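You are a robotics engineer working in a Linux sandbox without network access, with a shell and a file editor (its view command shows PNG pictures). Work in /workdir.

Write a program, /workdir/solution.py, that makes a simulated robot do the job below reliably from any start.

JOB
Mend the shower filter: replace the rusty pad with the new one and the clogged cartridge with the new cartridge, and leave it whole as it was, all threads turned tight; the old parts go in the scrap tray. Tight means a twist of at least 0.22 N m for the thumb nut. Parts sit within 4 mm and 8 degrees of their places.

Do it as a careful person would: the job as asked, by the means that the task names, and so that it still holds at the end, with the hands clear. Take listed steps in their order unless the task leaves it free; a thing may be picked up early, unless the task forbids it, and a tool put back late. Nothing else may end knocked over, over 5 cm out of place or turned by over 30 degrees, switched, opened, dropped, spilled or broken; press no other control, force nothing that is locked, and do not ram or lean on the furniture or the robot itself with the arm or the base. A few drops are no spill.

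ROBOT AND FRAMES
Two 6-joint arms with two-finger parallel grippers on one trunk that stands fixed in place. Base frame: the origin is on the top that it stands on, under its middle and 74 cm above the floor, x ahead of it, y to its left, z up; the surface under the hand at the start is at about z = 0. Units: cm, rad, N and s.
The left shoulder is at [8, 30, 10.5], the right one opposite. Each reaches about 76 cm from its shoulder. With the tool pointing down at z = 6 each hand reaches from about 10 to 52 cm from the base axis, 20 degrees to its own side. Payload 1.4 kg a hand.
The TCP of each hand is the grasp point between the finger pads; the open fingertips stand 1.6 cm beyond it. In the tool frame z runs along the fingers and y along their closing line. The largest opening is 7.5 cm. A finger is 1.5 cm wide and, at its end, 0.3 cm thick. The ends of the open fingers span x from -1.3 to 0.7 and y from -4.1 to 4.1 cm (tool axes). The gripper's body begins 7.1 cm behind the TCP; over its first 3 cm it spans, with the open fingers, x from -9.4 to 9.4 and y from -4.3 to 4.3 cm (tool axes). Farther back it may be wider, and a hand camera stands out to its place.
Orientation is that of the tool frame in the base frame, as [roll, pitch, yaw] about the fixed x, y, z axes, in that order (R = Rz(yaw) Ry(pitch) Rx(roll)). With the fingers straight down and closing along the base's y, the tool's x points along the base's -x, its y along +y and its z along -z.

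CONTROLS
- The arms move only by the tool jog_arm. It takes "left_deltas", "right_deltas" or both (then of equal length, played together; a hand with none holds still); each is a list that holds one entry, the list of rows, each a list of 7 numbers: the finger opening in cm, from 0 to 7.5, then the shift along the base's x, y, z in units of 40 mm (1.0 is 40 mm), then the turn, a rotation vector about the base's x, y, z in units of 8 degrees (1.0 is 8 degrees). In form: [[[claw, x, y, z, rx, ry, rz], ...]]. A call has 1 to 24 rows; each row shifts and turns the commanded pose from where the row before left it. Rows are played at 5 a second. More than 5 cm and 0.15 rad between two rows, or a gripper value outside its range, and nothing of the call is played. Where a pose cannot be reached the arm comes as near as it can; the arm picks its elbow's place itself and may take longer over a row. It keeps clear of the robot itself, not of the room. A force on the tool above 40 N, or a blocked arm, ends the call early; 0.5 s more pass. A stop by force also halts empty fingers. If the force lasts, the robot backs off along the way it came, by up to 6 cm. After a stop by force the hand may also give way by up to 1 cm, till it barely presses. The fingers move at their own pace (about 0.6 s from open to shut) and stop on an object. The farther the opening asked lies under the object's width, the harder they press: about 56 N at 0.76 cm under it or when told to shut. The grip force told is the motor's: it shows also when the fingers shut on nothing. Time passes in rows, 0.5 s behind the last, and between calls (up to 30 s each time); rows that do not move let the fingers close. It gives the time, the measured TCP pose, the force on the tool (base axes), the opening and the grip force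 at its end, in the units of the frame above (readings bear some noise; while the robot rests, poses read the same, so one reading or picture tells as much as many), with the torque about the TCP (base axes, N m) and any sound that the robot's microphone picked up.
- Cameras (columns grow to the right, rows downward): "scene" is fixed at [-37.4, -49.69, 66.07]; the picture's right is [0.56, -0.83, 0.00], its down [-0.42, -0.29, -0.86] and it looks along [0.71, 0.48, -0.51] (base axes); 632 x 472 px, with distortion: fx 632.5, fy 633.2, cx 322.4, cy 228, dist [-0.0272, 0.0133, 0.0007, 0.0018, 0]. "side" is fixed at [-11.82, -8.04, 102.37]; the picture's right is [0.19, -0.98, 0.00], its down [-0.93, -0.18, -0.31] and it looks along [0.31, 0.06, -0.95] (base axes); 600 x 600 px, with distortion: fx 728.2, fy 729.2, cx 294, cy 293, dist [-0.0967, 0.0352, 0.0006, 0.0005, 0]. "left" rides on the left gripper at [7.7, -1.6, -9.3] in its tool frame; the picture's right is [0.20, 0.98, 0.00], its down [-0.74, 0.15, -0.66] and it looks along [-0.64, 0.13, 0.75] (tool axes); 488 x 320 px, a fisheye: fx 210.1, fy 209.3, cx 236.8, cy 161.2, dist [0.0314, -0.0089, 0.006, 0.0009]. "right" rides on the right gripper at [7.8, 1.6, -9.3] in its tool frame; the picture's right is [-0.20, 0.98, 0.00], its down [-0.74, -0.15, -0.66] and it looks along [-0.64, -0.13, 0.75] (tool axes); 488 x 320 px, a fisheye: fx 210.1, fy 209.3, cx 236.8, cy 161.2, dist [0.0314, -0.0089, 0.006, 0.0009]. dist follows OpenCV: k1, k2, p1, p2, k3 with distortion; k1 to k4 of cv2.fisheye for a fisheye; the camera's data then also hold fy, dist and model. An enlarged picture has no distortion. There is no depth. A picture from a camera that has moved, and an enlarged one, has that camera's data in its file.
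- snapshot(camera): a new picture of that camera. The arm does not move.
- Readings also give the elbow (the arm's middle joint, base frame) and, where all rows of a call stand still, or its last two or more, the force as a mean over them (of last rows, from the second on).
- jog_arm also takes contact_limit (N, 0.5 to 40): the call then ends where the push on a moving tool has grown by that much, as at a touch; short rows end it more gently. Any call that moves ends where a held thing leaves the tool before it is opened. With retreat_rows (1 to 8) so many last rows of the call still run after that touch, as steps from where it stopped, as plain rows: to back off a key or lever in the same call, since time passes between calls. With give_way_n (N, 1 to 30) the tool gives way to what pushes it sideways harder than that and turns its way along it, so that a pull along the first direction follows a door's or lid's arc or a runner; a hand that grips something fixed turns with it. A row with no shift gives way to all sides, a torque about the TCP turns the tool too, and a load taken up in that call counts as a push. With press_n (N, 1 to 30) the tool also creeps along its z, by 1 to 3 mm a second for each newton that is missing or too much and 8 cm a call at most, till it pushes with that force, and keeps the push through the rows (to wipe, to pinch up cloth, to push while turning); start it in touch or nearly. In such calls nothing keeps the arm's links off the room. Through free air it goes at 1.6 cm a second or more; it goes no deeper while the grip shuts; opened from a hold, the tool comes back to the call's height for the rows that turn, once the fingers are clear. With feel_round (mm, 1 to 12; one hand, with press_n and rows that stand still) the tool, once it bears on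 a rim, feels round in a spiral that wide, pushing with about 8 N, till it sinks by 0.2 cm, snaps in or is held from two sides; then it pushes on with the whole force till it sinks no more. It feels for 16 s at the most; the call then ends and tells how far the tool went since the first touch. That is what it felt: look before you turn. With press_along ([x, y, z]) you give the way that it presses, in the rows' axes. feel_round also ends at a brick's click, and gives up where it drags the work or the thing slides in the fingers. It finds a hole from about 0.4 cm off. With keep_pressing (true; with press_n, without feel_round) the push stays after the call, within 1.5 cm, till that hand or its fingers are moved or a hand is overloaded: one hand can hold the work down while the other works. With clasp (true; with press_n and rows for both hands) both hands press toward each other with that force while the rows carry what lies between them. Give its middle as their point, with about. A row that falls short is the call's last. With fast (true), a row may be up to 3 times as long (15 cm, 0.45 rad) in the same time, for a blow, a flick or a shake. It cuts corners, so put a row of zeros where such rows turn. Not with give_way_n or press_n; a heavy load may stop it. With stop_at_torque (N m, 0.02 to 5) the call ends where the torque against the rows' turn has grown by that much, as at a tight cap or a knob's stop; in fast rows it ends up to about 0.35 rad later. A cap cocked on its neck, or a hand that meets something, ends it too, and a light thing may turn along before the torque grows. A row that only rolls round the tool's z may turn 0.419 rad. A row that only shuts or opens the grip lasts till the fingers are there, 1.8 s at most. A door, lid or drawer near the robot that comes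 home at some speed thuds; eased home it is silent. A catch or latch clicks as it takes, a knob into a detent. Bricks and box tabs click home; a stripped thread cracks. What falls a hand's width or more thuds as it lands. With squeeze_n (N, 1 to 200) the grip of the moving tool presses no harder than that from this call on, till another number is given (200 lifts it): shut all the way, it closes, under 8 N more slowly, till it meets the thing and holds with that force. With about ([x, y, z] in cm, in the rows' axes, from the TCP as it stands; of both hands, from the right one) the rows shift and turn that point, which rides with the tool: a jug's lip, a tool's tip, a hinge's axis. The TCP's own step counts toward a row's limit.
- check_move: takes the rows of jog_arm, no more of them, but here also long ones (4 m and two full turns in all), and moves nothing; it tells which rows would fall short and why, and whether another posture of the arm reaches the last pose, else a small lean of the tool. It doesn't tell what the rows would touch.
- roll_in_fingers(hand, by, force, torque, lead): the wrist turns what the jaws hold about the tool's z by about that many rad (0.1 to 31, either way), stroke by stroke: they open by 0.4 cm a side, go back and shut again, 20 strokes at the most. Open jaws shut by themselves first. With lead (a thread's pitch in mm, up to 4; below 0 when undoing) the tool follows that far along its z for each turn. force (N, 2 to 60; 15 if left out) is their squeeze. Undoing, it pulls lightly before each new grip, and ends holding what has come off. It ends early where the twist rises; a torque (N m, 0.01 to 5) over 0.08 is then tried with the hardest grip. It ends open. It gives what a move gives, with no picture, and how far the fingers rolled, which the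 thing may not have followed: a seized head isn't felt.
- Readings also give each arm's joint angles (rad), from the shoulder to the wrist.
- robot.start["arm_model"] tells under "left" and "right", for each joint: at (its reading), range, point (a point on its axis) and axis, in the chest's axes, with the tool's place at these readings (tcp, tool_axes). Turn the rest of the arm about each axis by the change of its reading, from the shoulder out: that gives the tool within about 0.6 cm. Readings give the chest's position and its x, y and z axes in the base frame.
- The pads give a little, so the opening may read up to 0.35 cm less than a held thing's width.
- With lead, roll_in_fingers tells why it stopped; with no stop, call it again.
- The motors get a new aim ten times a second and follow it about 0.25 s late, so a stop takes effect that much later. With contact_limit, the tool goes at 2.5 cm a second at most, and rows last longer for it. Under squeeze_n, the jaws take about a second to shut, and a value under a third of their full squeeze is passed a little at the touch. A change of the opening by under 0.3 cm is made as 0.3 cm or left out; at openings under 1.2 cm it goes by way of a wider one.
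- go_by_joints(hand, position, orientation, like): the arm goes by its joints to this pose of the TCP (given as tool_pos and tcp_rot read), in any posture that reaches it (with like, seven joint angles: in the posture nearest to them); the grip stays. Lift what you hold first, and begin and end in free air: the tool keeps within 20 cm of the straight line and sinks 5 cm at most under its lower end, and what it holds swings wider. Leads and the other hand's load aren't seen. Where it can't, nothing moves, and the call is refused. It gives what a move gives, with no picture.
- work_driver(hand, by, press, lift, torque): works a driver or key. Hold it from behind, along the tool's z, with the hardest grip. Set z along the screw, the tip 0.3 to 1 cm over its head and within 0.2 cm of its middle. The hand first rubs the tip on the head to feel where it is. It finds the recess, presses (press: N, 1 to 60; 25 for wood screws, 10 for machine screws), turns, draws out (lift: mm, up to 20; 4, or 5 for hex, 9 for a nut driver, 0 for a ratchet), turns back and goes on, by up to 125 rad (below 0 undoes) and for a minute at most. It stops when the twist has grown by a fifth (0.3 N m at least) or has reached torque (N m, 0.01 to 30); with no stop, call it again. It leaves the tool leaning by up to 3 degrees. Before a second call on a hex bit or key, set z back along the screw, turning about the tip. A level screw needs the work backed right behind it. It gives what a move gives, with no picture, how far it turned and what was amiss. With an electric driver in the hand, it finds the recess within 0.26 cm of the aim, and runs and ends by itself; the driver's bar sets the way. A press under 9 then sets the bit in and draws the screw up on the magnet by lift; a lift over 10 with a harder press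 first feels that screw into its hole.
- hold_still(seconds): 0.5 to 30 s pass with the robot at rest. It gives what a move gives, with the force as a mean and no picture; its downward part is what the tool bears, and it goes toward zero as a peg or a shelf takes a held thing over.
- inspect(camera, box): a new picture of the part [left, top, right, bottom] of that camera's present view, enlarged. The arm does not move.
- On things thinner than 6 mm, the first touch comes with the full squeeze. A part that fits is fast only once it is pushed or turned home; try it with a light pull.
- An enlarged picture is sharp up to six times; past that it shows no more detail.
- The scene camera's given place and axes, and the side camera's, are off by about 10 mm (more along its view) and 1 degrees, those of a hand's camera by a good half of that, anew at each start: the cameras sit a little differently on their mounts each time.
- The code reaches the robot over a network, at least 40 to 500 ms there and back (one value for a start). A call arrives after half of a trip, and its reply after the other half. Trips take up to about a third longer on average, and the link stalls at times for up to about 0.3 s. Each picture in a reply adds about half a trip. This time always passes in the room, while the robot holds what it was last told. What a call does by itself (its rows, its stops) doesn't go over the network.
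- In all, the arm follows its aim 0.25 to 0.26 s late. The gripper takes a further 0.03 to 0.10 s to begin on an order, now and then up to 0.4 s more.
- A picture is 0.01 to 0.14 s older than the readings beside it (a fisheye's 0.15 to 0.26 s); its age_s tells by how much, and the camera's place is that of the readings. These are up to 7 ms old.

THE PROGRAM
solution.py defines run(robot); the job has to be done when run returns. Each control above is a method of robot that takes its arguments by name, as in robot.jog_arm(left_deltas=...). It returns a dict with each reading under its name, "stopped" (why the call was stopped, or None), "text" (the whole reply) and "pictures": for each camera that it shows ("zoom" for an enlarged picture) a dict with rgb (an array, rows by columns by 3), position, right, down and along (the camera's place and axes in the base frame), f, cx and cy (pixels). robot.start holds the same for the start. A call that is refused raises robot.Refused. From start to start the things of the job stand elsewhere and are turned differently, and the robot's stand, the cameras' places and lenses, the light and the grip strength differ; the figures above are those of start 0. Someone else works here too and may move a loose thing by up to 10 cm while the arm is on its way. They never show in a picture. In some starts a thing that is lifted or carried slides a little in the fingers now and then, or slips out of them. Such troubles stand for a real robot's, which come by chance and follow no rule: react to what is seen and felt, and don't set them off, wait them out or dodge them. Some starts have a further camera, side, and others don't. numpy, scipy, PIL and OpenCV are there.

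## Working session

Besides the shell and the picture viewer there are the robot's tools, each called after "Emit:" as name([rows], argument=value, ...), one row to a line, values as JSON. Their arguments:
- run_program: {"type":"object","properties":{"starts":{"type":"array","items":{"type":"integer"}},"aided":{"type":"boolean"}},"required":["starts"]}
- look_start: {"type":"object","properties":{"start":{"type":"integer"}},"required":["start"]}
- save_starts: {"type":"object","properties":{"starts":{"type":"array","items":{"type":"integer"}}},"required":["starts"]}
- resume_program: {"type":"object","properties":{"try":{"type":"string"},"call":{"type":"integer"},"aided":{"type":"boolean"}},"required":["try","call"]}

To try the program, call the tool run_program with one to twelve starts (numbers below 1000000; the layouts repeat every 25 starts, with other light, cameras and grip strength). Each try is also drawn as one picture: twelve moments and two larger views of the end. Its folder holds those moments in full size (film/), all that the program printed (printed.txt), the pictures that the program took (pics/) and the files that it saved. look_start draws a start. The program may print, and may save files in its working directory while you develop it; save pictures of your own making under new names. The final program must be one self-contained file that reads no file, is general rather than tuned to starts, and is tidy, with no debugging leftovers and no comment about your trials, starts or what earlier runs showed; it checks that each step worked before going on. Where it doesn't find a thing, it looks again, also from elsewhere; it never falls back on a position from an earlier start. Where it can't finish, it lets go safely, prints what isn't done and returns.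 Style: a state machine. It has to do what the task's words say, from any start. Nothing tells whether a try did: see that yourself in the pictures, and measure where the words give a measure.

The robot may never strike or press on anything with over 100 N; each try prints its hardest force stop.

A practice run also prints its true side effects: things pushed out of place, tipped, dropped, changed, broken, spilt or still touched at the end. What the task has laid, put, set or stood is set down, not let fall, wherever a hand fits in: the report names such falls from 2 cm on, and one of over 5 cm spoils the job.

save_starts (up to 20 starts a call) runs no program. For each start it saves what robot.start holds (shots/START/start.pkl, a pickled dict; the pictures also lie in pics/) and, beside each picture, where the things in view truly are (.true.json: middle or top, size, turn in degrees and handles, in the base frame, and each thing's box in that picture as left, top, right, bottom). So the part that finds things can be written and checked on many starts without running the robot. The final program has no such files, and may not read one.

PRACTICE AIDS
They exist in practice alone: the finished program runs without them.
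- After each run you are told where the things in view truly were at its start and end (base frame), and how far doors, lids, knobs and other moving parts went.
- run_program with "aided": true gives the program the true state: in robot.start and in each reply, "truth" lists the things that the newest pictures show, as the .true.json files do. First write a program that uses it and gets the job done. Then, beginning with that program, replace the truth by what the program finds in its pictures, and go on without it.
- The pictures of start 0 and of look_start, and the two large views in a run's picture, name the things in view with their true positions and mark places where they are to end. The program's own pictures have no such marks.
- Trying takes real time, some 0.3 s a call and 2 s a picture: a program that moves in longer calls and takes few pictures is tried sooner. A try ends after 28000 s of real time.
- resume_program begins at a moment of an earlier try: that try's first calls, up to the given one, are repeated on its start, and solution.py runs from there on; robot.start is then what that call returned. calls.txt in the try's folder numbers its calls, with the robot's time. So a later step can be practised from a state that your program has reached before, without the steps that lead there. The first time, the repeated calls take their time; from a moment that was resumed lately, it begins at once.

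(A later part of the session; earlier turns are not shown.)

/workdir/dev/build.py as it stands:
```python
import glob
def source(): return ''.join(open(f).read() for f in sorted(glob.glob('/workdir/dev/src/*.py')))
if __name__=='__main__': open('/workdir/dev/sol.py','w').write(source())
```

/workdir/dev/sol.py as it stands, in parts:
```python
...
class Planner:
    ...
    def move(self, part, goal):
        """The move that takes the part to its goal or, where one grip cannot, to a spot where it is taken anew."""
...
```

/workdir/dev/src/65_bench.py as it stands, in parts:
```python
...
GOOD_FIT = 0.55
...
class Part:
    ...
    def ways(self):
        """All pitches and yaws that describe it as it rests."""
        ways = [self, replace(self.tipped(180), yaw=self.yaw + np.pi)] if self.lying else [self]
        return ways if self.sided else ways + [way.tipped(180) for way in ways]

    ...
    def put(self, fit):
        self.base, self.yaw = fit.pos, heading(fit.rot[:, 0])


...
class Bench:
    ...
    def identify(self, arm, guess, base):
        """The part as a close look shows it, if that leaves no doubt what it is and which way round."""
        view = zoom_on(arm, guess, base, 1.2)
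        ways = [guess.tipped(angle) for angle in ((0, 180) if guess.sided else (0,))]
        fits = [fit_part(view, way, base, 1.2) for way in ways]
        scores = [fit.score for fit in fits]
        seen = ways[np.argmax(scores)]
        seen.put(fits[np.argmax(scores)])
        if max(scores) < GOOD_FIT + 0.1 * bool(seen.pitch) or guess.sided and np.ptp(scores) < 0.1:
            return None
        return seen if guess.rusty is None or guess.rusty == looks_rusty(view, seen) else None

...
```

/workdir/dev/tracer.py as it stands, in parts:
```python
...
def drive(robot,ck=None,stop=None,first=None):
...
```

View /workdir/view/a.png

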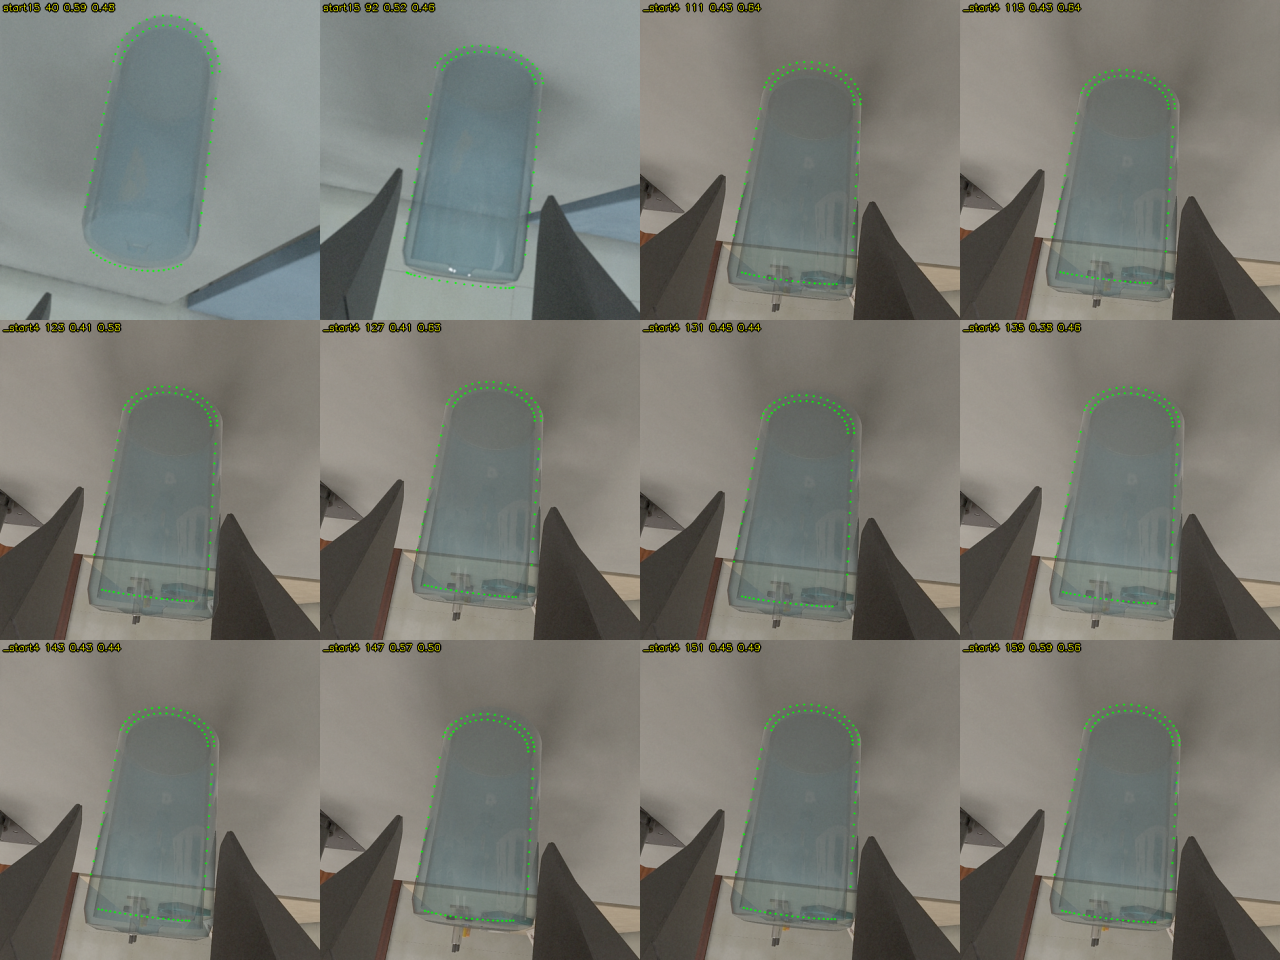

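```bash
cd /workdir/dev && python3 - <<'E'
p='src/65_bench.py'; s=open(p).read()
old=s[s.index("        scores = [fit.score for fit in fits]\n"):s.index("        return seen if guess.rusty is None")]
new='''        shares = [fit.score and np.nanmean(fit.shares) for fit in fits]
        seen, fit = ways[np.argmax(shares)], fits[np.argmax(shares)]
        seen.put(fit)
        if fit.score < GOOD_FIT + 0.1 * bool(seen.pitch) or guess.sided and np.ptp(shares) < 0.1:
            return None
'''
s=s.replace(old,new); open(p,'w').write(s)
E
python3 build.py; ls ../runs/030_start15/ck_01* ../runs/030_start15/ck_02*; grep -n "" ../runs/030_start15/calls.txt | sed -n 190,195p | cut -c1-150
cat > ../solution.py <<'E'
import sys; sys.path.insert(0,'/workdir/dev')
import tracer
def run(robot): tracer.drive(robot,ck='/workdir/runs/030_start15/ck_0193_find.pkl',stop=lambda j,n: n=='take' and j.move.part.name=='sealing ring')
E
```

```text
../runs/030_start15/ck_0190_lift.pkl
../runs/030_start15/ck_0191_set_down.pkl
../runs/030_start15/ck_0192_recover.pkl
../runs/030_start15/ck_0193_choose.pkl
../runs/030_start15/ck_0193_find.pkl
../runs/030_start15/ck_0196_choose.pkl
../runs/030_start15/ck_0196_take.pkl
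../runs/030_start15/ck_0202_lift.pkl
../runs/030_start15/ck_0203_set_down.pkl
../runs/030_start15/ck_0206_recover.pkl
../runs/030_start15/ck_0208_choose.pkl
../runs/030_start15/ck_0208_find.pkl
../runs/030_start15/ck_0211_choose.pkl
../runs/030_start15/ck_0211_take.pkl
../runs/030_start15/ck_0223_lift.pkl
../runs/030_start15/ck_0227_set_down.pkl
../runs/030_start15/ck_0243_choose.pkl
../runs/030_start15/ck_0243_take.pkl
../runs/030_start15/ck_0251_lift.pkl
../runs/030_start15/ck_0253_set_down.pkl
../runs/030_start15/ck_0265_choose.pkl
../runs/030_start15/ck_0265_take.pkl
../runs/030_start15/ck_0275_lift.pkl
../runs/030_start15/ck_0278_set_down.pkl
../runs/030_start15/ck_0292_choose.pkl
../runs/030_start15/ck_0292_take.pkl
190:190 437.5 s jog_arm
191:191 438.9 s jog_arm
192:192 442.2 s jog_arm
193:193 443.6 s jog_arm
194:194 446.0 s jog_arm
195:195 446.3 s snapshot
```

Emit:
resume_program(try="030_start15", call=193, aided=true)

```text
start 15: the program ran to its end; ended at 711 s after 199 calls; force stops 0; side effects: none; picture: runs/034_start15/film.png
truly, at the start (base frame, cm): new pad middle [25.7, -29.9, 1.0], turned 34.0 degrees; new cartridge middle [35.7, -42.4, 3.0], turned 98.0 degrees; spreader disc middle [28.5, -15.0, 12.6], turned -90.0 degrees; filter bell middle [28.5, -15.0, 9.1], turned -90.0 degrees; sealing ring middle [28.5, -15.0, 14.6], turned -90.0 degrees; thumb nut middle [28.5, -15.0, 16.0], turned -90.0 degrees; rusty pad middle [28.5, -15.0, 5.0], turned -90.0 degrees; clogged cartridge middle [28.5, -15.0, 9.0], turned -90.0 degrees; scrap tray top [22.8, 17.5, 0.4], turned -105.0 degrees; leaflet middle [56.1, -13.8, 13.3], turned -83.0 degrees; scrap tray middle [22.8, 17.5, 1.5], turned -105.0 degrees
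truly, at the end (base frame, cm): new pad middle [25.7, -29.9, 1.0], turned 34.0 degrees; new cartridge middle [35.7, -42.4, 3.0], turned 98.0 degrees; spreader disc middle [28.5, -15.0, 12.6], turned -90.0 degrees; filter bell middle [28.5, -15.0, 9.1], turned -90.0 degrees; sealing ring middle [28.5, -15.0, 14.7], turned -90.0 degrees; thumb nut middle [17.9, -0.3, 0.9], turned 124.0 degrees; rusty pad middle [28.5, -15.0, 5.0], turned -90.0 degrees; clogged cartridge middle [28.5, -15.0, 9.0], turned -90.0 degrees; scrap tray top [22.8, 17.5, 0.4], turned -105.0 degrees; scrap tray middle [22.8, 17.5, 1.5], turned -105.0 degrees; leaflet middle [56.1, -13.8, 13.3], turned -83.0 degrees
!! 207 lift: the right hand has lost its load
!! 357 find: not to be seen: thumb nut
end: calls 392 t 709.7 real 327 cpu 41 setbacks 3
```

```bash
cd /workdir && cut -c1-230 runs/034_start15/log.txt | head -120
```

```text
clock 05:42:46
[193 t444 real0 cpu0] find
   snap r (57,28,17,-13,-17) v0
   look r thumb nut  v1 0.67/67 at [20.25 -9.56 -0.32] moved [-0.02  0.19 -0.32]  | true [19.6 -9.9  0.9] tilt 180 err [ 0.65  0.34 -0.32]
   look r thumb nut p180 v2 0.82/67 at [20.26 -9.55  0.16] moved [-0.02  0.2   0.16]  | true [19.6 -9.9  0.9] tilt 180 err [0.66 0.35 0.16]
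[196 t446 real6 cpu1] take thumb nut right table>table [29.  0.  0.] tilt -44 pitch 180>-90 tilt2 34
   look r thumb nut p180 v3 0.92/72 at [20.15 -9.44  0.12] moved [-0.1   0.11 -0.05]  | true [19.6 -9.9  0.9] tilt 180 err [0.55 0.46 0.12]
   look r thumb nut p180 v4 0.75/56 at [20.21 -9.42  0.07] moved [ 0.06  0.01 -0.04]  | true [19.6 -9.9  0.9] tilt 180 err [0.61 0.48 0.07]
[205 t460 real17 cpu1] lift
!! 207 lift: the right hand has lost its load
[207 t464 real24 cpu1] recover
[208 t466 real25 cpu1] find
   snap r (59,19,14,-17,-17) v5
   look r thumb nut  v6 0.75/71 at [20.88 -9.2  -0.27] moved [-0.14  0.25 -0.27]  | true [ 19.5 -10.1   4.7] tilt 180 err [ 1.38  0.9  -4.07]
   look r thumb nut p180 v7 0.85/71 at [20.9  -9.18  0.2 ] moved [-0.12  0.27  0.2 ]  | true [ 19.5 -10.1   4.7] tilt 180 err [ 1.4   0.92 -3.6 ]
[211 t469 real31 cpu3] take thumb nut right table>table [  8.  -10.5   0. ] tilt -44 pitch 180>-90 tilt2 34
   look r thumb nut p180 v8 0.85/72 at [20.94 -9.    0.11] moved [ 0.04  0.18 -0.09]  | true [ 19.5 -10.1   4.7] tilt 180 err [ 1.44  1.1  -3.69]
   look r thumb nut p180 v9 0.77/56 at [20.96 -9.01  0.1 ] moved [ 0.03 -0.01 -0.01]  | true [ 19.5 -10.1   4.7] tilt 180 err [ 1.46  1.09 -3.7 ]
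[220 t482 real42 cpu3] lift
[222 t486 real48 cpu3] set_down
   lowered, off [ 0.08  0.11 -0.11] F [-0.1 -0.1 -0.2] w 3.37
   touch True base [  7.83 -10.42   0.33] F [ 0.8  0.7 -1.1] w 3.37
[232 t502 real69 cpu3] find
   snap l (-51,28,15,-62,-34) v10
   look l thumb nut  v11 0.24/72 NONE  | true [  7.2 -10.4   1.8] tilt 90 err [-1.3  -2.65 -1.07]
   look l thumb nut p180 v12 0.21/72 NONE  | true [  7.2 -10.4   1.8] tilt 90 err [-0.76 -1.47 -1.12]
   look l thumb nut  v13 0.24/71 NONE  | true [  7.2 -10.4   1.8] tilt 90 err [-0.03 -0.28 -0.88]
   look l thumb nut p180 v14 0.25/71 NONE  | true [  7.2 -10.4   1.8] tilt 90 err [-0.3  -0.71 -0.62]
   look l thumb nut  v15 0.21/71 NONE  | true [  7.2 -10.4   1.8] tilt 90 err [-12.21   0.75  -0.97]
   look l thumb nut p180 v16 0.20/71 NONE  | true [  7.2 -10.4   1.8] tilt 90 err [-11.79  -0.78  -0.91]
   look l thumb nut  v17 0.18/72 NONE  | true [  7.2 -10.4   1.8] tilt 90 err [-10.88   3.24  -0.97]
   look l thumb nut p180 v18 0.18/72 NONE  | true [  7.2 -10.4   1.8] tilt 90 err [-11.65   3.35  -0.85]
   look l thumb nut p90 v19 0.27/70 NONE  | true [  7.2 -10.4   1.8] tilt 90 err [-0.55 -1.27 -0.03]
   look l thumb nut p-90 v20 0.30/71 NONE  | true [  7.2 -10.4   1.8] tilt 90 err [0.61 0.29 0.45]
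   look l thumb nut p90 v21 0.41/56 NONE  | true [  7.2 -10.4   1.8] tilt 90 err [-6.83  4.4  -0.07]
   look l thumb nut p-90 v22 0.24/71 NONE  | true [  7.2 -10.4   1.8] tilt 90 err [-8.1   2.9   0.08]
   look l thumb nut p90 v23 0.16/56 NONE  | true [  7.2 -10.4   1.8] tilt 90 err [-11.89   1.17  -0.12]
   look l thumb nut p-90 v24 0.21/42 NONE  | true [  7.2 -10.4   1.8] tilt 90 err [-11.54   0.84  -0.1 ]
   snap l (-75,39,15,-78,-20) v25
   look l thumb nut  v26 0.31/70 NONE  | true [  7.2 -10.4   1.8] tilt 90 err [-1.18 -1.32 -0.92]
   look l thumb nut p180 v27 0.33/70 NONE  | true [  7.2 -10.4   1.8] tilt 90 err [-0.39 -1.33 -0.99]
   look l thumb nut  v28 0.19/70 NONE  | true [  7.2 -10.4   1.8] tilt 90 err [-15.2   12.33  -0.92]
   look l thumb nut p180 v29 0.16/70 NONE  | true [  7.2 -10.4   1.8] tilt 90 err [-14.72  12.35  -0.76]
   look l thumb nut  v30 0.13/70 NONE  | true [  7.2 -10.4   1.8] tilt 90 err [-14.87   7.07  -0.74]
   look l thumb nut p180 v31 0.11/70 NONE  | true [  7.2 -10.4   1.8] tilt 90 err [-16.29   6.88  -0.97]
   look l thumb nut p90 v32 0.21/56 NONE  | true [  7.2 -10.4   1.8] tilt 90 err [ 0.34 -0.8   0.08]
   look l thumb nut p-90 v33 0.25/56 NONE  | true [  7.2 -10.4   1.8] tilt 90 err [ 0.63 -1.21 -0.03]
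   look l thumb nut p90 v34 0.31/55 NONE  | true [  7.2 -10.4   1.8] tilt 90 err [ 0.59 -1.32 -0.09]
   look l thumb nut p-90 v35 0.25/53 NONE  | true [  7.2 -10.4   1.8] tilt 90 err [ 0.33 -0.85 -0.05]
   snap l (-55,40,16,-72,-36) v36
   look l thumb nut  v37 0.21/71 NONE  | true [  7.2 -10.4   1.8] tilt 90 err [-1.21 -1.12 -0.63]
   look l thumb nut p180 v38 0.15/71 NONE  | true [  7.2 -10.4   1.8] tilt 90 err [-1.78 -1.35 -0.98]
   look l thumb nut  v39 0.23/71 NONE  | true [  7.2 -10.4   1.8] tilt 90 err [ 0.83 -0.23 -0.97]
   look l thumb nut p180 v40 0.14/71 NONE  | true [  7.2 -10.4   1.8] tilt 90 err [ 1.63  0.41 -0.67]
   look l thumb nut  v41 0.18/71 NONE  | true [  7.2 -10.4   1.8] tilt 90 err [-13.73   6.42  -0.94]
   look l thumb nut p180 v42 0.28/71 NONE  | true [  7.2 -10.4   1.8] tilt 90 err [-14.5    6.37  -0.72]
   look l thumb nut p90 v43 0.51/37 NONE  | true [  7.2 -10.4   1.8] tilt 90 err [ 0.51 -0.27 -0.11]
   look l thumb nut p-90 v44 0.25/56 NONE  | true [  7.2 -10.4   1.8] tilt 90 err [-0.03  0.16 -0.08]
   look l thumb nut p90 v45 0.66/70 at [  7.08 -10.58   0.18] moved [2.06 1.44 0.18] yaw 12  | true [  7.2 -10.4   1.8] tilt 90 err [-0.12 -0.18  0.18]
   look l thumb nut p-90 v46 0.59/71 at [  7.52 -10.51   0.16] moved [2.49 1.51 0.16] yaw 12  | true [  7.2 -10.4   1.8] tilt 90 err [ 0.32 -0.11  0.16]
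   look l thumb nut p90 v47 0.14/71 NONE  | true [  7.2 -10.4   1.8] tilt 90 err [1.78 1.98 0.11]
   look l thumb nut p-90 v48 0.41/71 NONE  | true [  7.2 -10.4   1.8] tilt 90 err [1.72 0.23 0.28]
   snap r (34,19,23,1,-23) v49
   square leaflet_model v50 0.91/33 [ 57.13 -12.76   0.16] [(np.float64(0.68), 34), (np.float64(0.29), 28), (np.float64(0.91), 33), (np.float64(0.27), 33)]  | true [ 56.1 -13.8  13.3] tilt 0
   look r thumb nut  v51 0.27/70 NONE  | true [  7.2 -10.4   1.8] tilt 90 err [20.02 19.48 -0.83]
   look r thumb nut p180 v52 0.25/71 NONE  | true [  7.2 -10.4   1.8] tilt 90 err [19.91 19.57 -0.74]
   look r thumb nut  v53 0.24/71 NONE  | true [  7.2 -10.4   1.8] tilt 90 err [ 34.54 -34.69  -0.9 ]
   look r thumb nut p180 v54 0.27/71 NONE  | true [  7.2 -10.4   1.8] tilt 90 err [ 34.54 -34.61  -0.97]
   look r thumb nut  v55 0.26/72 NONE  | true [  7.2 -10.4   1.8] tilt 90 err [23.03 34.18 -0.9 ]
   look r thumb nut p180 v56 0.19/72 NONE  | true [  7.2 -10.4   1.8] tilt 90 err [23.03 33.73 -0.91]
   look r thumb nut  v57 0.23/70 NONE  | true [  7.2 -10.4   1.8] tilt 90 err [ 8.63 22.01 -0.93]
   look r thumb nut p180 v58 0.27/71 NONE  | true [  7.2 -10.4   1.8] tilt 90 err [ 9.54 22.33 -0.84]
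   look r thumb nut p90 v59 0.20/56 NONE  | true [  7.2 -10.4   1.8] tilt 90 err [ 9.63 32.61 -0.04]
   look r thumb nut p-90 v60 0.12/34 NONE  | true [  7.2 -10.4   1.8] tilt 90 err [ 9.13 33.06 -0.04]
   look r thumb nut p90 v61 0.13/55 NONE  | true [  7.2 -10.4   1.8] tilt 90 err [ 20.47 -16.91   0.05]
   look r thumb nut p-90 v62 0.18/55 NONE  | true [  7.2 -10.4   1.8] tilt 90 err [ 20.32 -17.37   0.03]
   snap r (71,19,22,0,-23) v63
   square leaflet_model v64 0.69/26 None [(np.float64(0.48), 33), (np.float64(0.52), 40), (np.float64(0.69), 26), (np.float64(0.54), 28)]  | true [ 56.1 -13.8  13.3] tilt 0
   look r thumb nut  v65 0.26/72 NONE  | true [  7.2 -10.4   1.8] tilt 90 err [-4.13 59.78 -0.82]
   look r thumb nut p180 v66 0.14/72 NONE  | true [  7.2 -10.4   1.8] tilt 90 err [-4.37 59.42 -0.83]
   look r thumb nut  v67 0.26/72 NONE  | true [  7.2 -10.4   1.8] tilt 90 err [-11.09  60.56  -0.88]
   look r thumb nut p180 v68 0.31/72 NONE  | true [  7.2 -10.4   1.8] tilt 90 err [-11.07  60.4   -0.82]
   look r thumb nut p90 v69 0.19/72 NONE  | true [  7.2 -10.4   1.8] tilt 90 err [-10.87  17.56   0.07]
   look r thumb nut p-90 v70 0.16/70 NONE  | true [  7.2 -10.4   1.8] tilt 90 err [-10.94  17.18   0.01]
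   snap r (-5,19,22,-2,-22) v71
   square leaflet_model v72 0.95/40 [ 56.98 -12.59   0.15] [(np.float64(0.95), 40), (np.float64(0.82), 39), (np.float64(0.61), 36), (np.float64(0.26), 34)]  | true [ 56.1 -13.8  13.3] tilt 0
   look r thumb nut  v73 0.21/70 NONE  | true [  7.2 -10.4   1.8] tilt 90 err [ 30.68 -28.86  -0.91]
   look r thumb nut p180 v74 0.20/70 NONE  | true [  7.2 -10.4   1.8] tilt 90 err [ 30.99 -29.03  -0.8 ]
   look r thumb nut  v75 0.19/70 NONE  | true [  7.2 -10.4   1.8] tilt 90 err [ 34.   -33.37  -0.86]
   look r thumb nut p180 v76 0.17/70 NONE  | true [  7.2 -10.4   1.8] tilt 90 err [ 34.33 -34.11  -0.97]
   look r thumb nut  v77 0.15/71 NONE  | true [  7.2 -10.4   1.8] tilt 90 err [33.88  7.09 -0.89]
   look r thumb nut p180 v78 0.17/71 NONE  | true [  7.2 -10.4   1.8] tilt 90 err [35.45  7.04 -0.88]
   look r thumb nut p90 v79 0.33/49 NONE  | true [  7.2 -10.4   1.8] tilt 90 err [35.93  8.62  0.05]
   look r thumb nut p-90 v80 0.31/32 NONE  | true [  7.2 -10.4   1.8] tilt 90 err [36.26  8.82 -0.01]
   look r thumb nut p90 v81 0.07/56 NONE  | true [  7.2 -10.4   1.8] tilt 90 err [ 19.85 -21.65  -0.05]
   look r thumb nut p-90 v82 0.11/45 NONE  | true [  7.2 -10.4   1.8] tilt 90 err [ 19.89 -21.12  -0.06]
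   look r thumb nut p90 v83 0.11/56 NONE  | true [  7.2 -10.4   1.8] tilt 90 err [ 29.9  -28.65   0.03]
   look r thumb nut p-90 v84 0.16/56 NONE  | true [  7.2 -10.4   1.8] tilt 90 err [ 30.   -28.16   0.01]
   snap l (-35,17,22,2,-18) v85
   square leaflet_model v86 1.00/16 None [(np.float64(0.81), 16), (np.float64(0.86), 14), (np.float64(0.59), 17), (np.float64(1.0), 16)]  | true [ 56.1 -13.8  13.3] tilt 0
   look l thumb nut  v87 0.34/71 NONE  | true [  7.2 -10.4   1.8] tilt 90 err [ 1.19  0.24 -0.78]
   look l thumb nut p180 v88 0.27/71 NONE  | true [  7.2 -10.4   1.8] tilt 90 err [ 1.18  0.36 -0.98]
   look l thumb nut  v89 0.17/71 NONE  | true [  7.2 -10.4   1.8] tilt 90 err [20.59 20.77 -0.87]
   look l thumb nut p180 v90 0.17/70 NONE  | true [  7.2 -10.4   1.8] tilt 90 err [21.03 20.34 -1.06]
   look l thumb nut  v91 0.11/70 NONE  | true [  7.2 -10.4   1.8] tilt 90 err [ 9.38 23.29 -1.18]
   look l thumb nut p180 v92 0.13/70 NONE  | true [  7.2 -10.4   1.8] tilt 90 err [ 7.88 22.76 -0.91]
   look l thumb nut p90 v93 0.73/56 at [  7.35 -10.82  -0.06] moved [-0.45 -0.62 -0.06] yaw 10  | true [  7.2 -10.4   1.8] tilt 90 err [ 0.15 -0.42 -0.06]
   look l thumb nut p-90 v94 0.73/56 at [  7.84 -10.74  -0.06] moved [ 0.04 -0.54 -0.06] yaw 10  | true [  7.2 -10.4   1.8] tilt 90 err [ 0.64 -0.34 -0.06]
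   look l thumb nut p90 v95 0.17/72 NONE  | true [  7.2 -10.4   1.8] tilt 90 err [19.07 20.57  0.07]
   look l thumb nut p-90 v96 0.18/72 NONE  | true [  7.2 -10.4   1.8] tilt 90 err [19.21 21.06  0.08]
   look l thumb nut p90 v97 0.18/56 NONE  | true [  7.2 -10.4   1.8] tilt 90 err [ 7.79 23.42 -0.03]
   look l thumb nut p-90 v98 0.20/56 NONE  | true [  7.2 -10.4   1.8] tilt 90 err [ 8.15 23.77 -0.02]
   look l thumb nut p90 v99 0.36/55 NONE  | true [  7.2 -10.4   1.8] tilt 90 err [37.79 10.58  0.01]
   look l thumb nut p-90 v100 0.29/55 NONE  | true [  7.2 -10.4   1.8] tilt 90 err [37.55 10.33  0.13]
   snap l (-72,17,22,-0,-17) v101
   square leaflet_model v102 0.83/23 None [(np.float64(0.83), 23), (np.float64(0.81), 21), (np.float64(0.81), 21), (np.float64(0.65), 23)]  | true [ 56.1 -13.8  13.3] tilt 0
   look l thumb nut  v103 0.25/71 NONE  | true [  7.2 -10.4   1.8] tilt 90 err [ 1.22  0.07 -0.69]
   look l thumb nut p180 v104 0.30/71 NONE  | true [  7.2 -10.4   1.8] tilt 90 err [ 1.25 -1.07 -0.9 ]
   look l thumb nut  v105 0.17/70 NONE  | true [  7.2 -10.4   1.8] tilt 90 err [20.95 20.08 -0.86]
   look l thumb nut p180 v106 0.17/70 NONE  | true [  7.2 -10.4   1.8] tilt 90 err [21.24 19.87 -0.72]
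```

```bash
cd /workdir/dev && cat src/70_plan.py
```

```text
# ---------------------------------------------------------------- which hand takes a part, how, and where to

FALLEN_TILTS = (-47, -44, -40, -30, -20, -5, 10, 20, 29, 33, 36)      # at which a fallen part may be taken


@dataclass
class Move:
    part: Part
    arm: Arm
    grasp: Hold             # as planned
    hold: Hold              # as last seen
    goal: str
    target: np.ndarray
    yaw: float = 0.0
    landing: tuple = None   # the pitch and hold with which a fallen part is set down


@dataclass
class Stroke:
    ease: float
    low: float
    high: float
    entry: float            # the yaw at which the hand comes down on the nut and leaves it

    @property
    def span(self):
        return self.high - self.low


def clears_table(arm, part, hold):
    """Whether fingers, gripper and camera stay off what the part rests on."""
    balls = arm.hand(part.opening, NO_LOAD)
    heights = (balls[:, :3] - hold.pos) @ hold.rot[:, 2] - balls[:, 3]
    return (heights > np.where(balls[:, 2] < -3, 0.5, 0.1)).all()


def landings(arm, part, grasp, tilt):
    """The ways in which a fallen part that was taken at this tilt can be set down: a quarter turn on, or so nearly
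    that it settles, and else as it lay. Each is the part as it then rests, the hold on it, and a cost."""
    middle = grasp.pos + part.top / 2 * grasp.rot[:, 2]
    for quarters in (-1, 1, 0):
        landed = part.tipped(90 * quarters)
        for short in range(0, 15 if landed.top > 2.5 else 25, 2):
            rot = landed.hold(tilt + quarters * (90 - short)).rot
            hold = Hold(rot, middle - landed.top / 2 * rot[:, 2])
            if not (quarters and landed.pitch == 180) and clears_table(arm, landed, hold):
                yield landed, hold, 0.2 * short if quarters else 8 + 0.05 * abs(tilt + 20)
                break


class Planner:
    def __init__(self, bench):
        self.bench, self.kept_free = bench, {}

    def ease(self, arm, part, hold, bases, place, rise=None, yaws=YAWS):
        """How well the hand gets at the part on each base from each yaw; minus infinity where it cannot."""
        bench = self.bench
        things = [*bench.furniture(), *bench.loose(part.name), *bench.tray_body(hollow=place == "tray")]
        things += [] if place == "rod" else bench.filter_body()
        heights = np.multiply.outer([0, rise or part.hover(place)], UP)[:, None, None]
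        stances = arm.stance(*hold.tool(arm, bases[:, None] + heights, yaws))
        gaps, margins = arm.clearance(stances, things, arm.hand(part.opening, NO_LOAD))
        gap, margin, strain = gaps.min(0), margins.min(0), 0.15 * np.maximum(stances[0, ..., 1] - 44, 0)
        ease = np.interp(gap, [0.2, 0.7, 3.5], [-4, 0.7, 3.5]) + np.interp(margin, [0, 0.04, 0.2], [-3, 0.4, 2])
        ease -= 0.3 * np.abs(yaws) + strain
        for stance in arm.shunned:
            ease -= 4 * (length((stances[0] - stance) * STANCE_SCALE) < 6)
        return np.where((gap > 0.2) & (margin > 0) & clears_table(arm, part, hold), ease, -np.inf)

    def best_yaw(self, arm, part, hold, base, place, yaws=YAWS):
        if place == "rod" and part.model is nut_model:
            return self.stroke(arm, part, hold).entry
        ease = self.ease(arm, part, hold, base[None], place, yaws=yaws)[0]
        if np.isinf(ease.max()):
            raise Trouble(f"the {arm.side} hand cannot get there with the {part.name}")
        return yaws[ease.argmax()]

    def stroke(self, arm, nut, hold):
        """The best range of yaws, up to a third of a turn, through which the hand can turn the nut."""
        ease, entry = (self.ease(arm, nut, hold, self.bench.on_rod(nut.seat)[None], "rod", rise)[0] for rise in (1.3, None))
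        ranges = [slice(i, i + steps + 1) for steps in range(3, 9) for i in range(len(YAWS) - steps)]
        worth = [min(ease[each].min(), entry[each].max()) + 0.6 * (len(YAWS[each]) - 9) for each in ranges]
        best = ranges[np.argmax(worth)]
        return Stroke(max(worth), YAWS[best][0], YAWS[best][-1], YAWS[best][entry[best].argmax()])

    def spots(self, part, place):
        """Where the part may be put in this place, and what each spot is worth."""
        bench = self.bench
        if place == "rod":
            return bench.on_rod(part.seat)[None], np.zeros(1)
        if place == "tray":
            offsets = np.mgrid[-3.2:3.3:1.6, -3.2:3.3:1.6, 0:1].reshape(3, -1).T
            spots = offsets @ about_z(bench.tray[2]).T + at_height(bench.tray, TRAY_FLOOR)
            room = [np.full(len(spots), 9.0)] + [thing.distance(spots) for thing in bench.loose(part.name)]
            free = np.min(room, 0) > part.footprint + 1
            first = not any(other.place == "tray" for other in bench.parts)
            return spots[free], length(offsets[free]) * (0.5 if first else -0.15)
        spots = np.mgrid[8:45:3.5, -42:43:3.5, 0:1].reshape(3, -1).T
        fixed = [*bench.furniture(), *bench.filter_body(), *bench.tray_body()]
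        loose = bench.loose(part.name) + [post for other, post in self.kept_free.items()
                                          if other.name != part.name and other.place == "rod"]
        room = [thing.distance(spots + UP) - part.top / 2 for thing in fixed]
        room += [thing.distance(spots + UP) - max(part.top, thing.top) / 2 for thing in loose]
        room = np.min(room, 0) - part.footprint
        worth = 0.6 * np.minimum(room, 9.0 if part.pitch else 5.5) - 0.06 * length(spots - bench.on_rod(0))
        return spots[room > 1], worth[room > 1]

    def rate(self, part, bases, place, wanted):
        """The ease for each arm and tilt, as far as wanted, at each base."""
        table = np.full((2, len(part.tilts), len(bases)), -np.inf)
        for a, t in np.argwhere(wanted):
            arm, tilt = self.bench.arms[a], part.tilts[t]
            near = length(bases - arm.foot) < 60
            if place == "rod" and tilt not in part.rod_tilts or not near.any():
                continue
            if place == "rod" and part.model is nut_model:
                table[a, t] = self.stroke(arm, part, part.hold(tilt)).ease
            else:
                table[a, t, near] = self.ease(arm, part, part.hold(tilt), bases[near], place).max(1)
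        return table - 0.3 * np.arange(len(part.tilts))[:, None]

    def move(self, part, goal):
        """The move that takes the part to its goal or, where one grip cannot, to a spot where it is taken anew."""
        everything = np.ones((2, len(part.tilts)), bool)
        source = self.rate(part, part.base[None], part.place, everything)
        spots, worth = self.spots(part, goal)
        target = self.rate(part, spots, goal, np.isfinite(source[..., 0]) if goal == "table" else everything)
        options = source + target + worth
        if np.isinf(options.max(initial=-np.inf)) and goal != "table":
            target, goal = (target + worth).max(-1, keepdims=True, initial=-np.inf), "table"
            spots, worth = self.spots(part, goal)
            stage = self.rate(part, spots, goal, np.isfinite(np.maximum(source, target))[..., 0])
            options = source + stage + (stage + target).max((0, 1)) + worth
        if np.isinf(options.max(initial=-np.inf)):
            return None
        a, t, spot = np.unravel_index(options.argmax(), options.shape)
        return Move(part, self.bench.arms[a], part.hold(part.tilts[t]), part.hold(part.tilts[t]), goal, spots[spot])

    def stand_up(self, part):
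        """The move that brings a fallen part a quarter turn nearer to standing. Where the hand cannot take it so,
        the move lays it down in the open, with its underside pointing away from the arm."""
        options = []
        for arm, way, tilt, lean in product(self.bench.arms, part.ways(), FALLEN_TILTS, (0, -17, 17)):
            grasp = way.hold(tilt, lean)
            ease = self.ease(arm, way, grasp, way.base[None], way.place, yaws=way.yaws(arm)).max() - 0.08 * abs(lean)
            if np.isfinite(ease) and (way.lying or not lean):
                options += [(ease - cost, arm, way, grasp, landed, hold)
                            for landed, hold, cost in landings(arm, way, grasp, tilt)]
        for _, arm, way, grasp, landed, hold in sorted(options, key=lambda option: -option[0]):
            spots, worth = self.spots(landed, "table")
            pointing = -3 * np.sin(deg(landed.pitch)) * np.cos(YAWS + arm.random.normal(0, 0.7))
            worth = worth[:, None] + self.ease(arm, landed, hold, spots, "table") + pointing
            if np.isfinite(worth.max(initial=-np.inf)):
                spot, yaw = np.unravel_index((worth + arm.random.random(worth.shape)).argmax(), worth.shape)
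                part.pitch, part.yaw = way.pitch, way.yaw
                return Move(part, arm, grasp, grasp, "table", spots[spot], YAWS[yaw], (landed.pitch, hold))
        return None

    def redirect(self, move, goal):
        """Gives a move whose part is in the hand the best spot that the hand gets to as it holds it now."""
        spots, worth = self.spots(move.part, goal)
        worth = worth[:, None] + self.ease(move.arm, move.part, move.hold, spots, goal)
        if np.isinf(worth.max(initial=-np.inf)):
            raise Trouble(f"there is no room for the {move.part.name} on the {goal}")
        (spot, yaw), move.goal = np.unravel_index(worth.argmax(), worth.shape), goal
        move.target, move.yaw = spots[spot], YAWS[yaw]

    def keep_room_for(self, part):
        move = self.move(part, "table")
        self.kept_free = {part: part.post(move.target)} if move else {}

    def working_stances(self, arm):
        """Stances over the whole filter that are like those in which the hand will work at the rod."""
        stances = []
        for part in self.bench.parts[0], self.bench.parts[5]:
            hold = part.hold(max(part.rod_tilts))
            ease = self.ease(arm, part, hold, part.base[None], "rod")[0]
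            sides = [YAWS < -0.5, YAWS > 0.5] + ([] if part.give else [np.abs(YAWS) < 0.3])
            yaws = [YAWS[side][ease[side].argmax()] for side in sides if np.isfinite(ease[side].max())]
            stances += [arm.stance(*hold.tool(arm, self.bench.on_rod(TIP + 3), yaw)) for yaw in yaws]
        obstacles = self.bench.obstacles(arm)
        return [stance for stance in stances if np.greater(arm.clearance(stance, obstacles), (1, 0.01)).all()]

    def beside_rod(self, move):
        """Poses near the rod's end in which the held part shows against a clear background, the best first."""
        arm, over = move.arm, self.bench.on_rod(TIP + 1.3)
        pos, rot = move.hold.tool(arm, over, move.yaw)
        sides = apply(about_z(deg([0, 180, 90, 270])), unit(at_height(rot[:, 1], 0)))
        places = pos + (move.part.radius + 2.6) * sides
        gap, margin = arm.clearance(arm.stance(places, np.array([rot] * 4)), self.bench.obstacles(arm))
        ease = np.minimum(gap, 2) + 20 * np.minimum(margin, 0.1) - [0, 0, 0.8, 0.8]
        return [(places[i], rot) for i in np.argsort(-ease) if gap[i] > 0.3 and margin[i] > 0.02] + [(pos, rot)]
```

```bash
cd /workdir && cut -c1-200 runs/034_start15/log.txt | grep -v "NONE\|square" | tail -32; cat runs/034_start15/calls.txt | wc -l
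```

```text
   look l thumb nut p-90 v94 0.73/56 at [  7.84 -10.74  -0.06] moved [ 0.04 -0.54 -0.06] yaw 10  | true [  7.2 -10.4   1.8] tilt 90 err [ 0.64 -0.34 -0.06]
   snap l (-72,17,22,-0,-17) v101
   look l thumb nut p90 v113 0.56/55 at [ -5.98 -49.41  -0.04] moved [ 0.02  0.39 -0.04] yaw -12  | true [  7.2 -10.4   1.8] tilt 90 err [-13.18 -39.01  -0.04]
   look l thumb nut p-90 v114 0.56/55 at [ -5.49 -49.51  -0.04] moved [ 0.51  0.29 -0.04] yaw -12  | true [  7.2 -10.4   1.8] tilt 90 err [-12.69 -39.11  -0.04]
   snap l (6,17,22,-1,-17) v117
   snap r (-34,21,21,-0,-17) v131
   snap r (11,24,21,1,-15) v139
   look r thumb nut p-90 v148 0.63/38 at [28.98 10.34 -0.12] moved [-0.42 -1.06 -0.12] yaw 167  | true [  7.2 -10.4   1.8] tilt 90 err [21.78 20.74 -0.12]
   snap r (51,23,21,0,-16) v149
   snap l (35,19,21,-0,-12) v165
   snap l (-12,21,21,1,-9) v182
   snap l (-51,21,21,-1,-9) v196
   look l thumb nut p90 v206 0.62/72 at [  7.07 -10.94  -0.04] moved [-0.13 -0.14 -0.04] yaw 10  | true [  7.2 -10.4   1.8] tilt 90 err [-0.13 -0.54 -0.04]
   look l thumb nut p-90 v207 0.62/72 at [  7.58 -10.76   0.04] moved [0.38 0.04 0.04] yaw 10  | true [  7.2 -10.4   1.8] tilt 90 err [ 0.38 -0.36  0.04]
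!! 357 find: not to be seen: thumb nut
[357 t644 real251 cpu37] recover
[357 t644 real251 cpu37] find
   snap l (-55,20,18,-13,-28) v212
   look l thumb nut p-90 v220 0.71/55 at [  7.91 -10.53   0.25] moved [ 0.48 -0.31  0.25] yaw 10  | true [  7.2 -10.4   1.8] tilt 90 err [ 0.71 -0.13  0.25]
[363 t653 real258 cpu38] take thumb nut right table>table [18.5  0.   0. ] tilt 33 pitch 90>0 tilt2 -45
   look r thumb nut p90 v221 0.92/53 at [  8.04 -10.43   0.26] moved [0.13 0.1  0.01] yaw -171  | true [  7.2 -10.4   1.8] tilt 90 err [ 0.84 -0.03  0.26]
   look r thumb nut p90 v222 0.69/52 at [  7.94 -10.41   0.22] moved [-0.1   0.02 -0.04] yaw -171  | true [  7.2 -10.4   1.8] tilt 90 err [ 0.74 -0.01  0.22]
[376 t683 real282 cpu39] lift
[378 t687 real288 cpu39] set_down
   lowered, off [ 0.    0.02 -0.02] F [-0.4  0.5  0.5] w 3.38
   touch True base [18.61  0.34  0.28] F [ 0.9  1.  -0.1] w 3.38
[389 t707 real322 cpu40] find
   snap r (72,26,16,16,-21) v223
   look r thumb nut  v224 0.96/71 at [18.45 -0.11  0.26] moved [ 0.08 -0.2   0.26]  | true [17.9 -0.3  0.9] tilt 0 err [0.55 0.19 0.26]
   look r thumb nut p180 v225 0.70/71 at [18.45 -0.11  0.74] moved [ 0.09 -0.2   0.74]  | true [17.9 -0.3  0.9] tilt 0 err [0.55 0.19 0.74]
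[392 t710 real327 cpu41] take sealing ring right rod>table [ 15.  -10.5   0. ] tilt -25 
end: calls 392 t 709.7 real 327 cpu 41 setbacks 3
392
```

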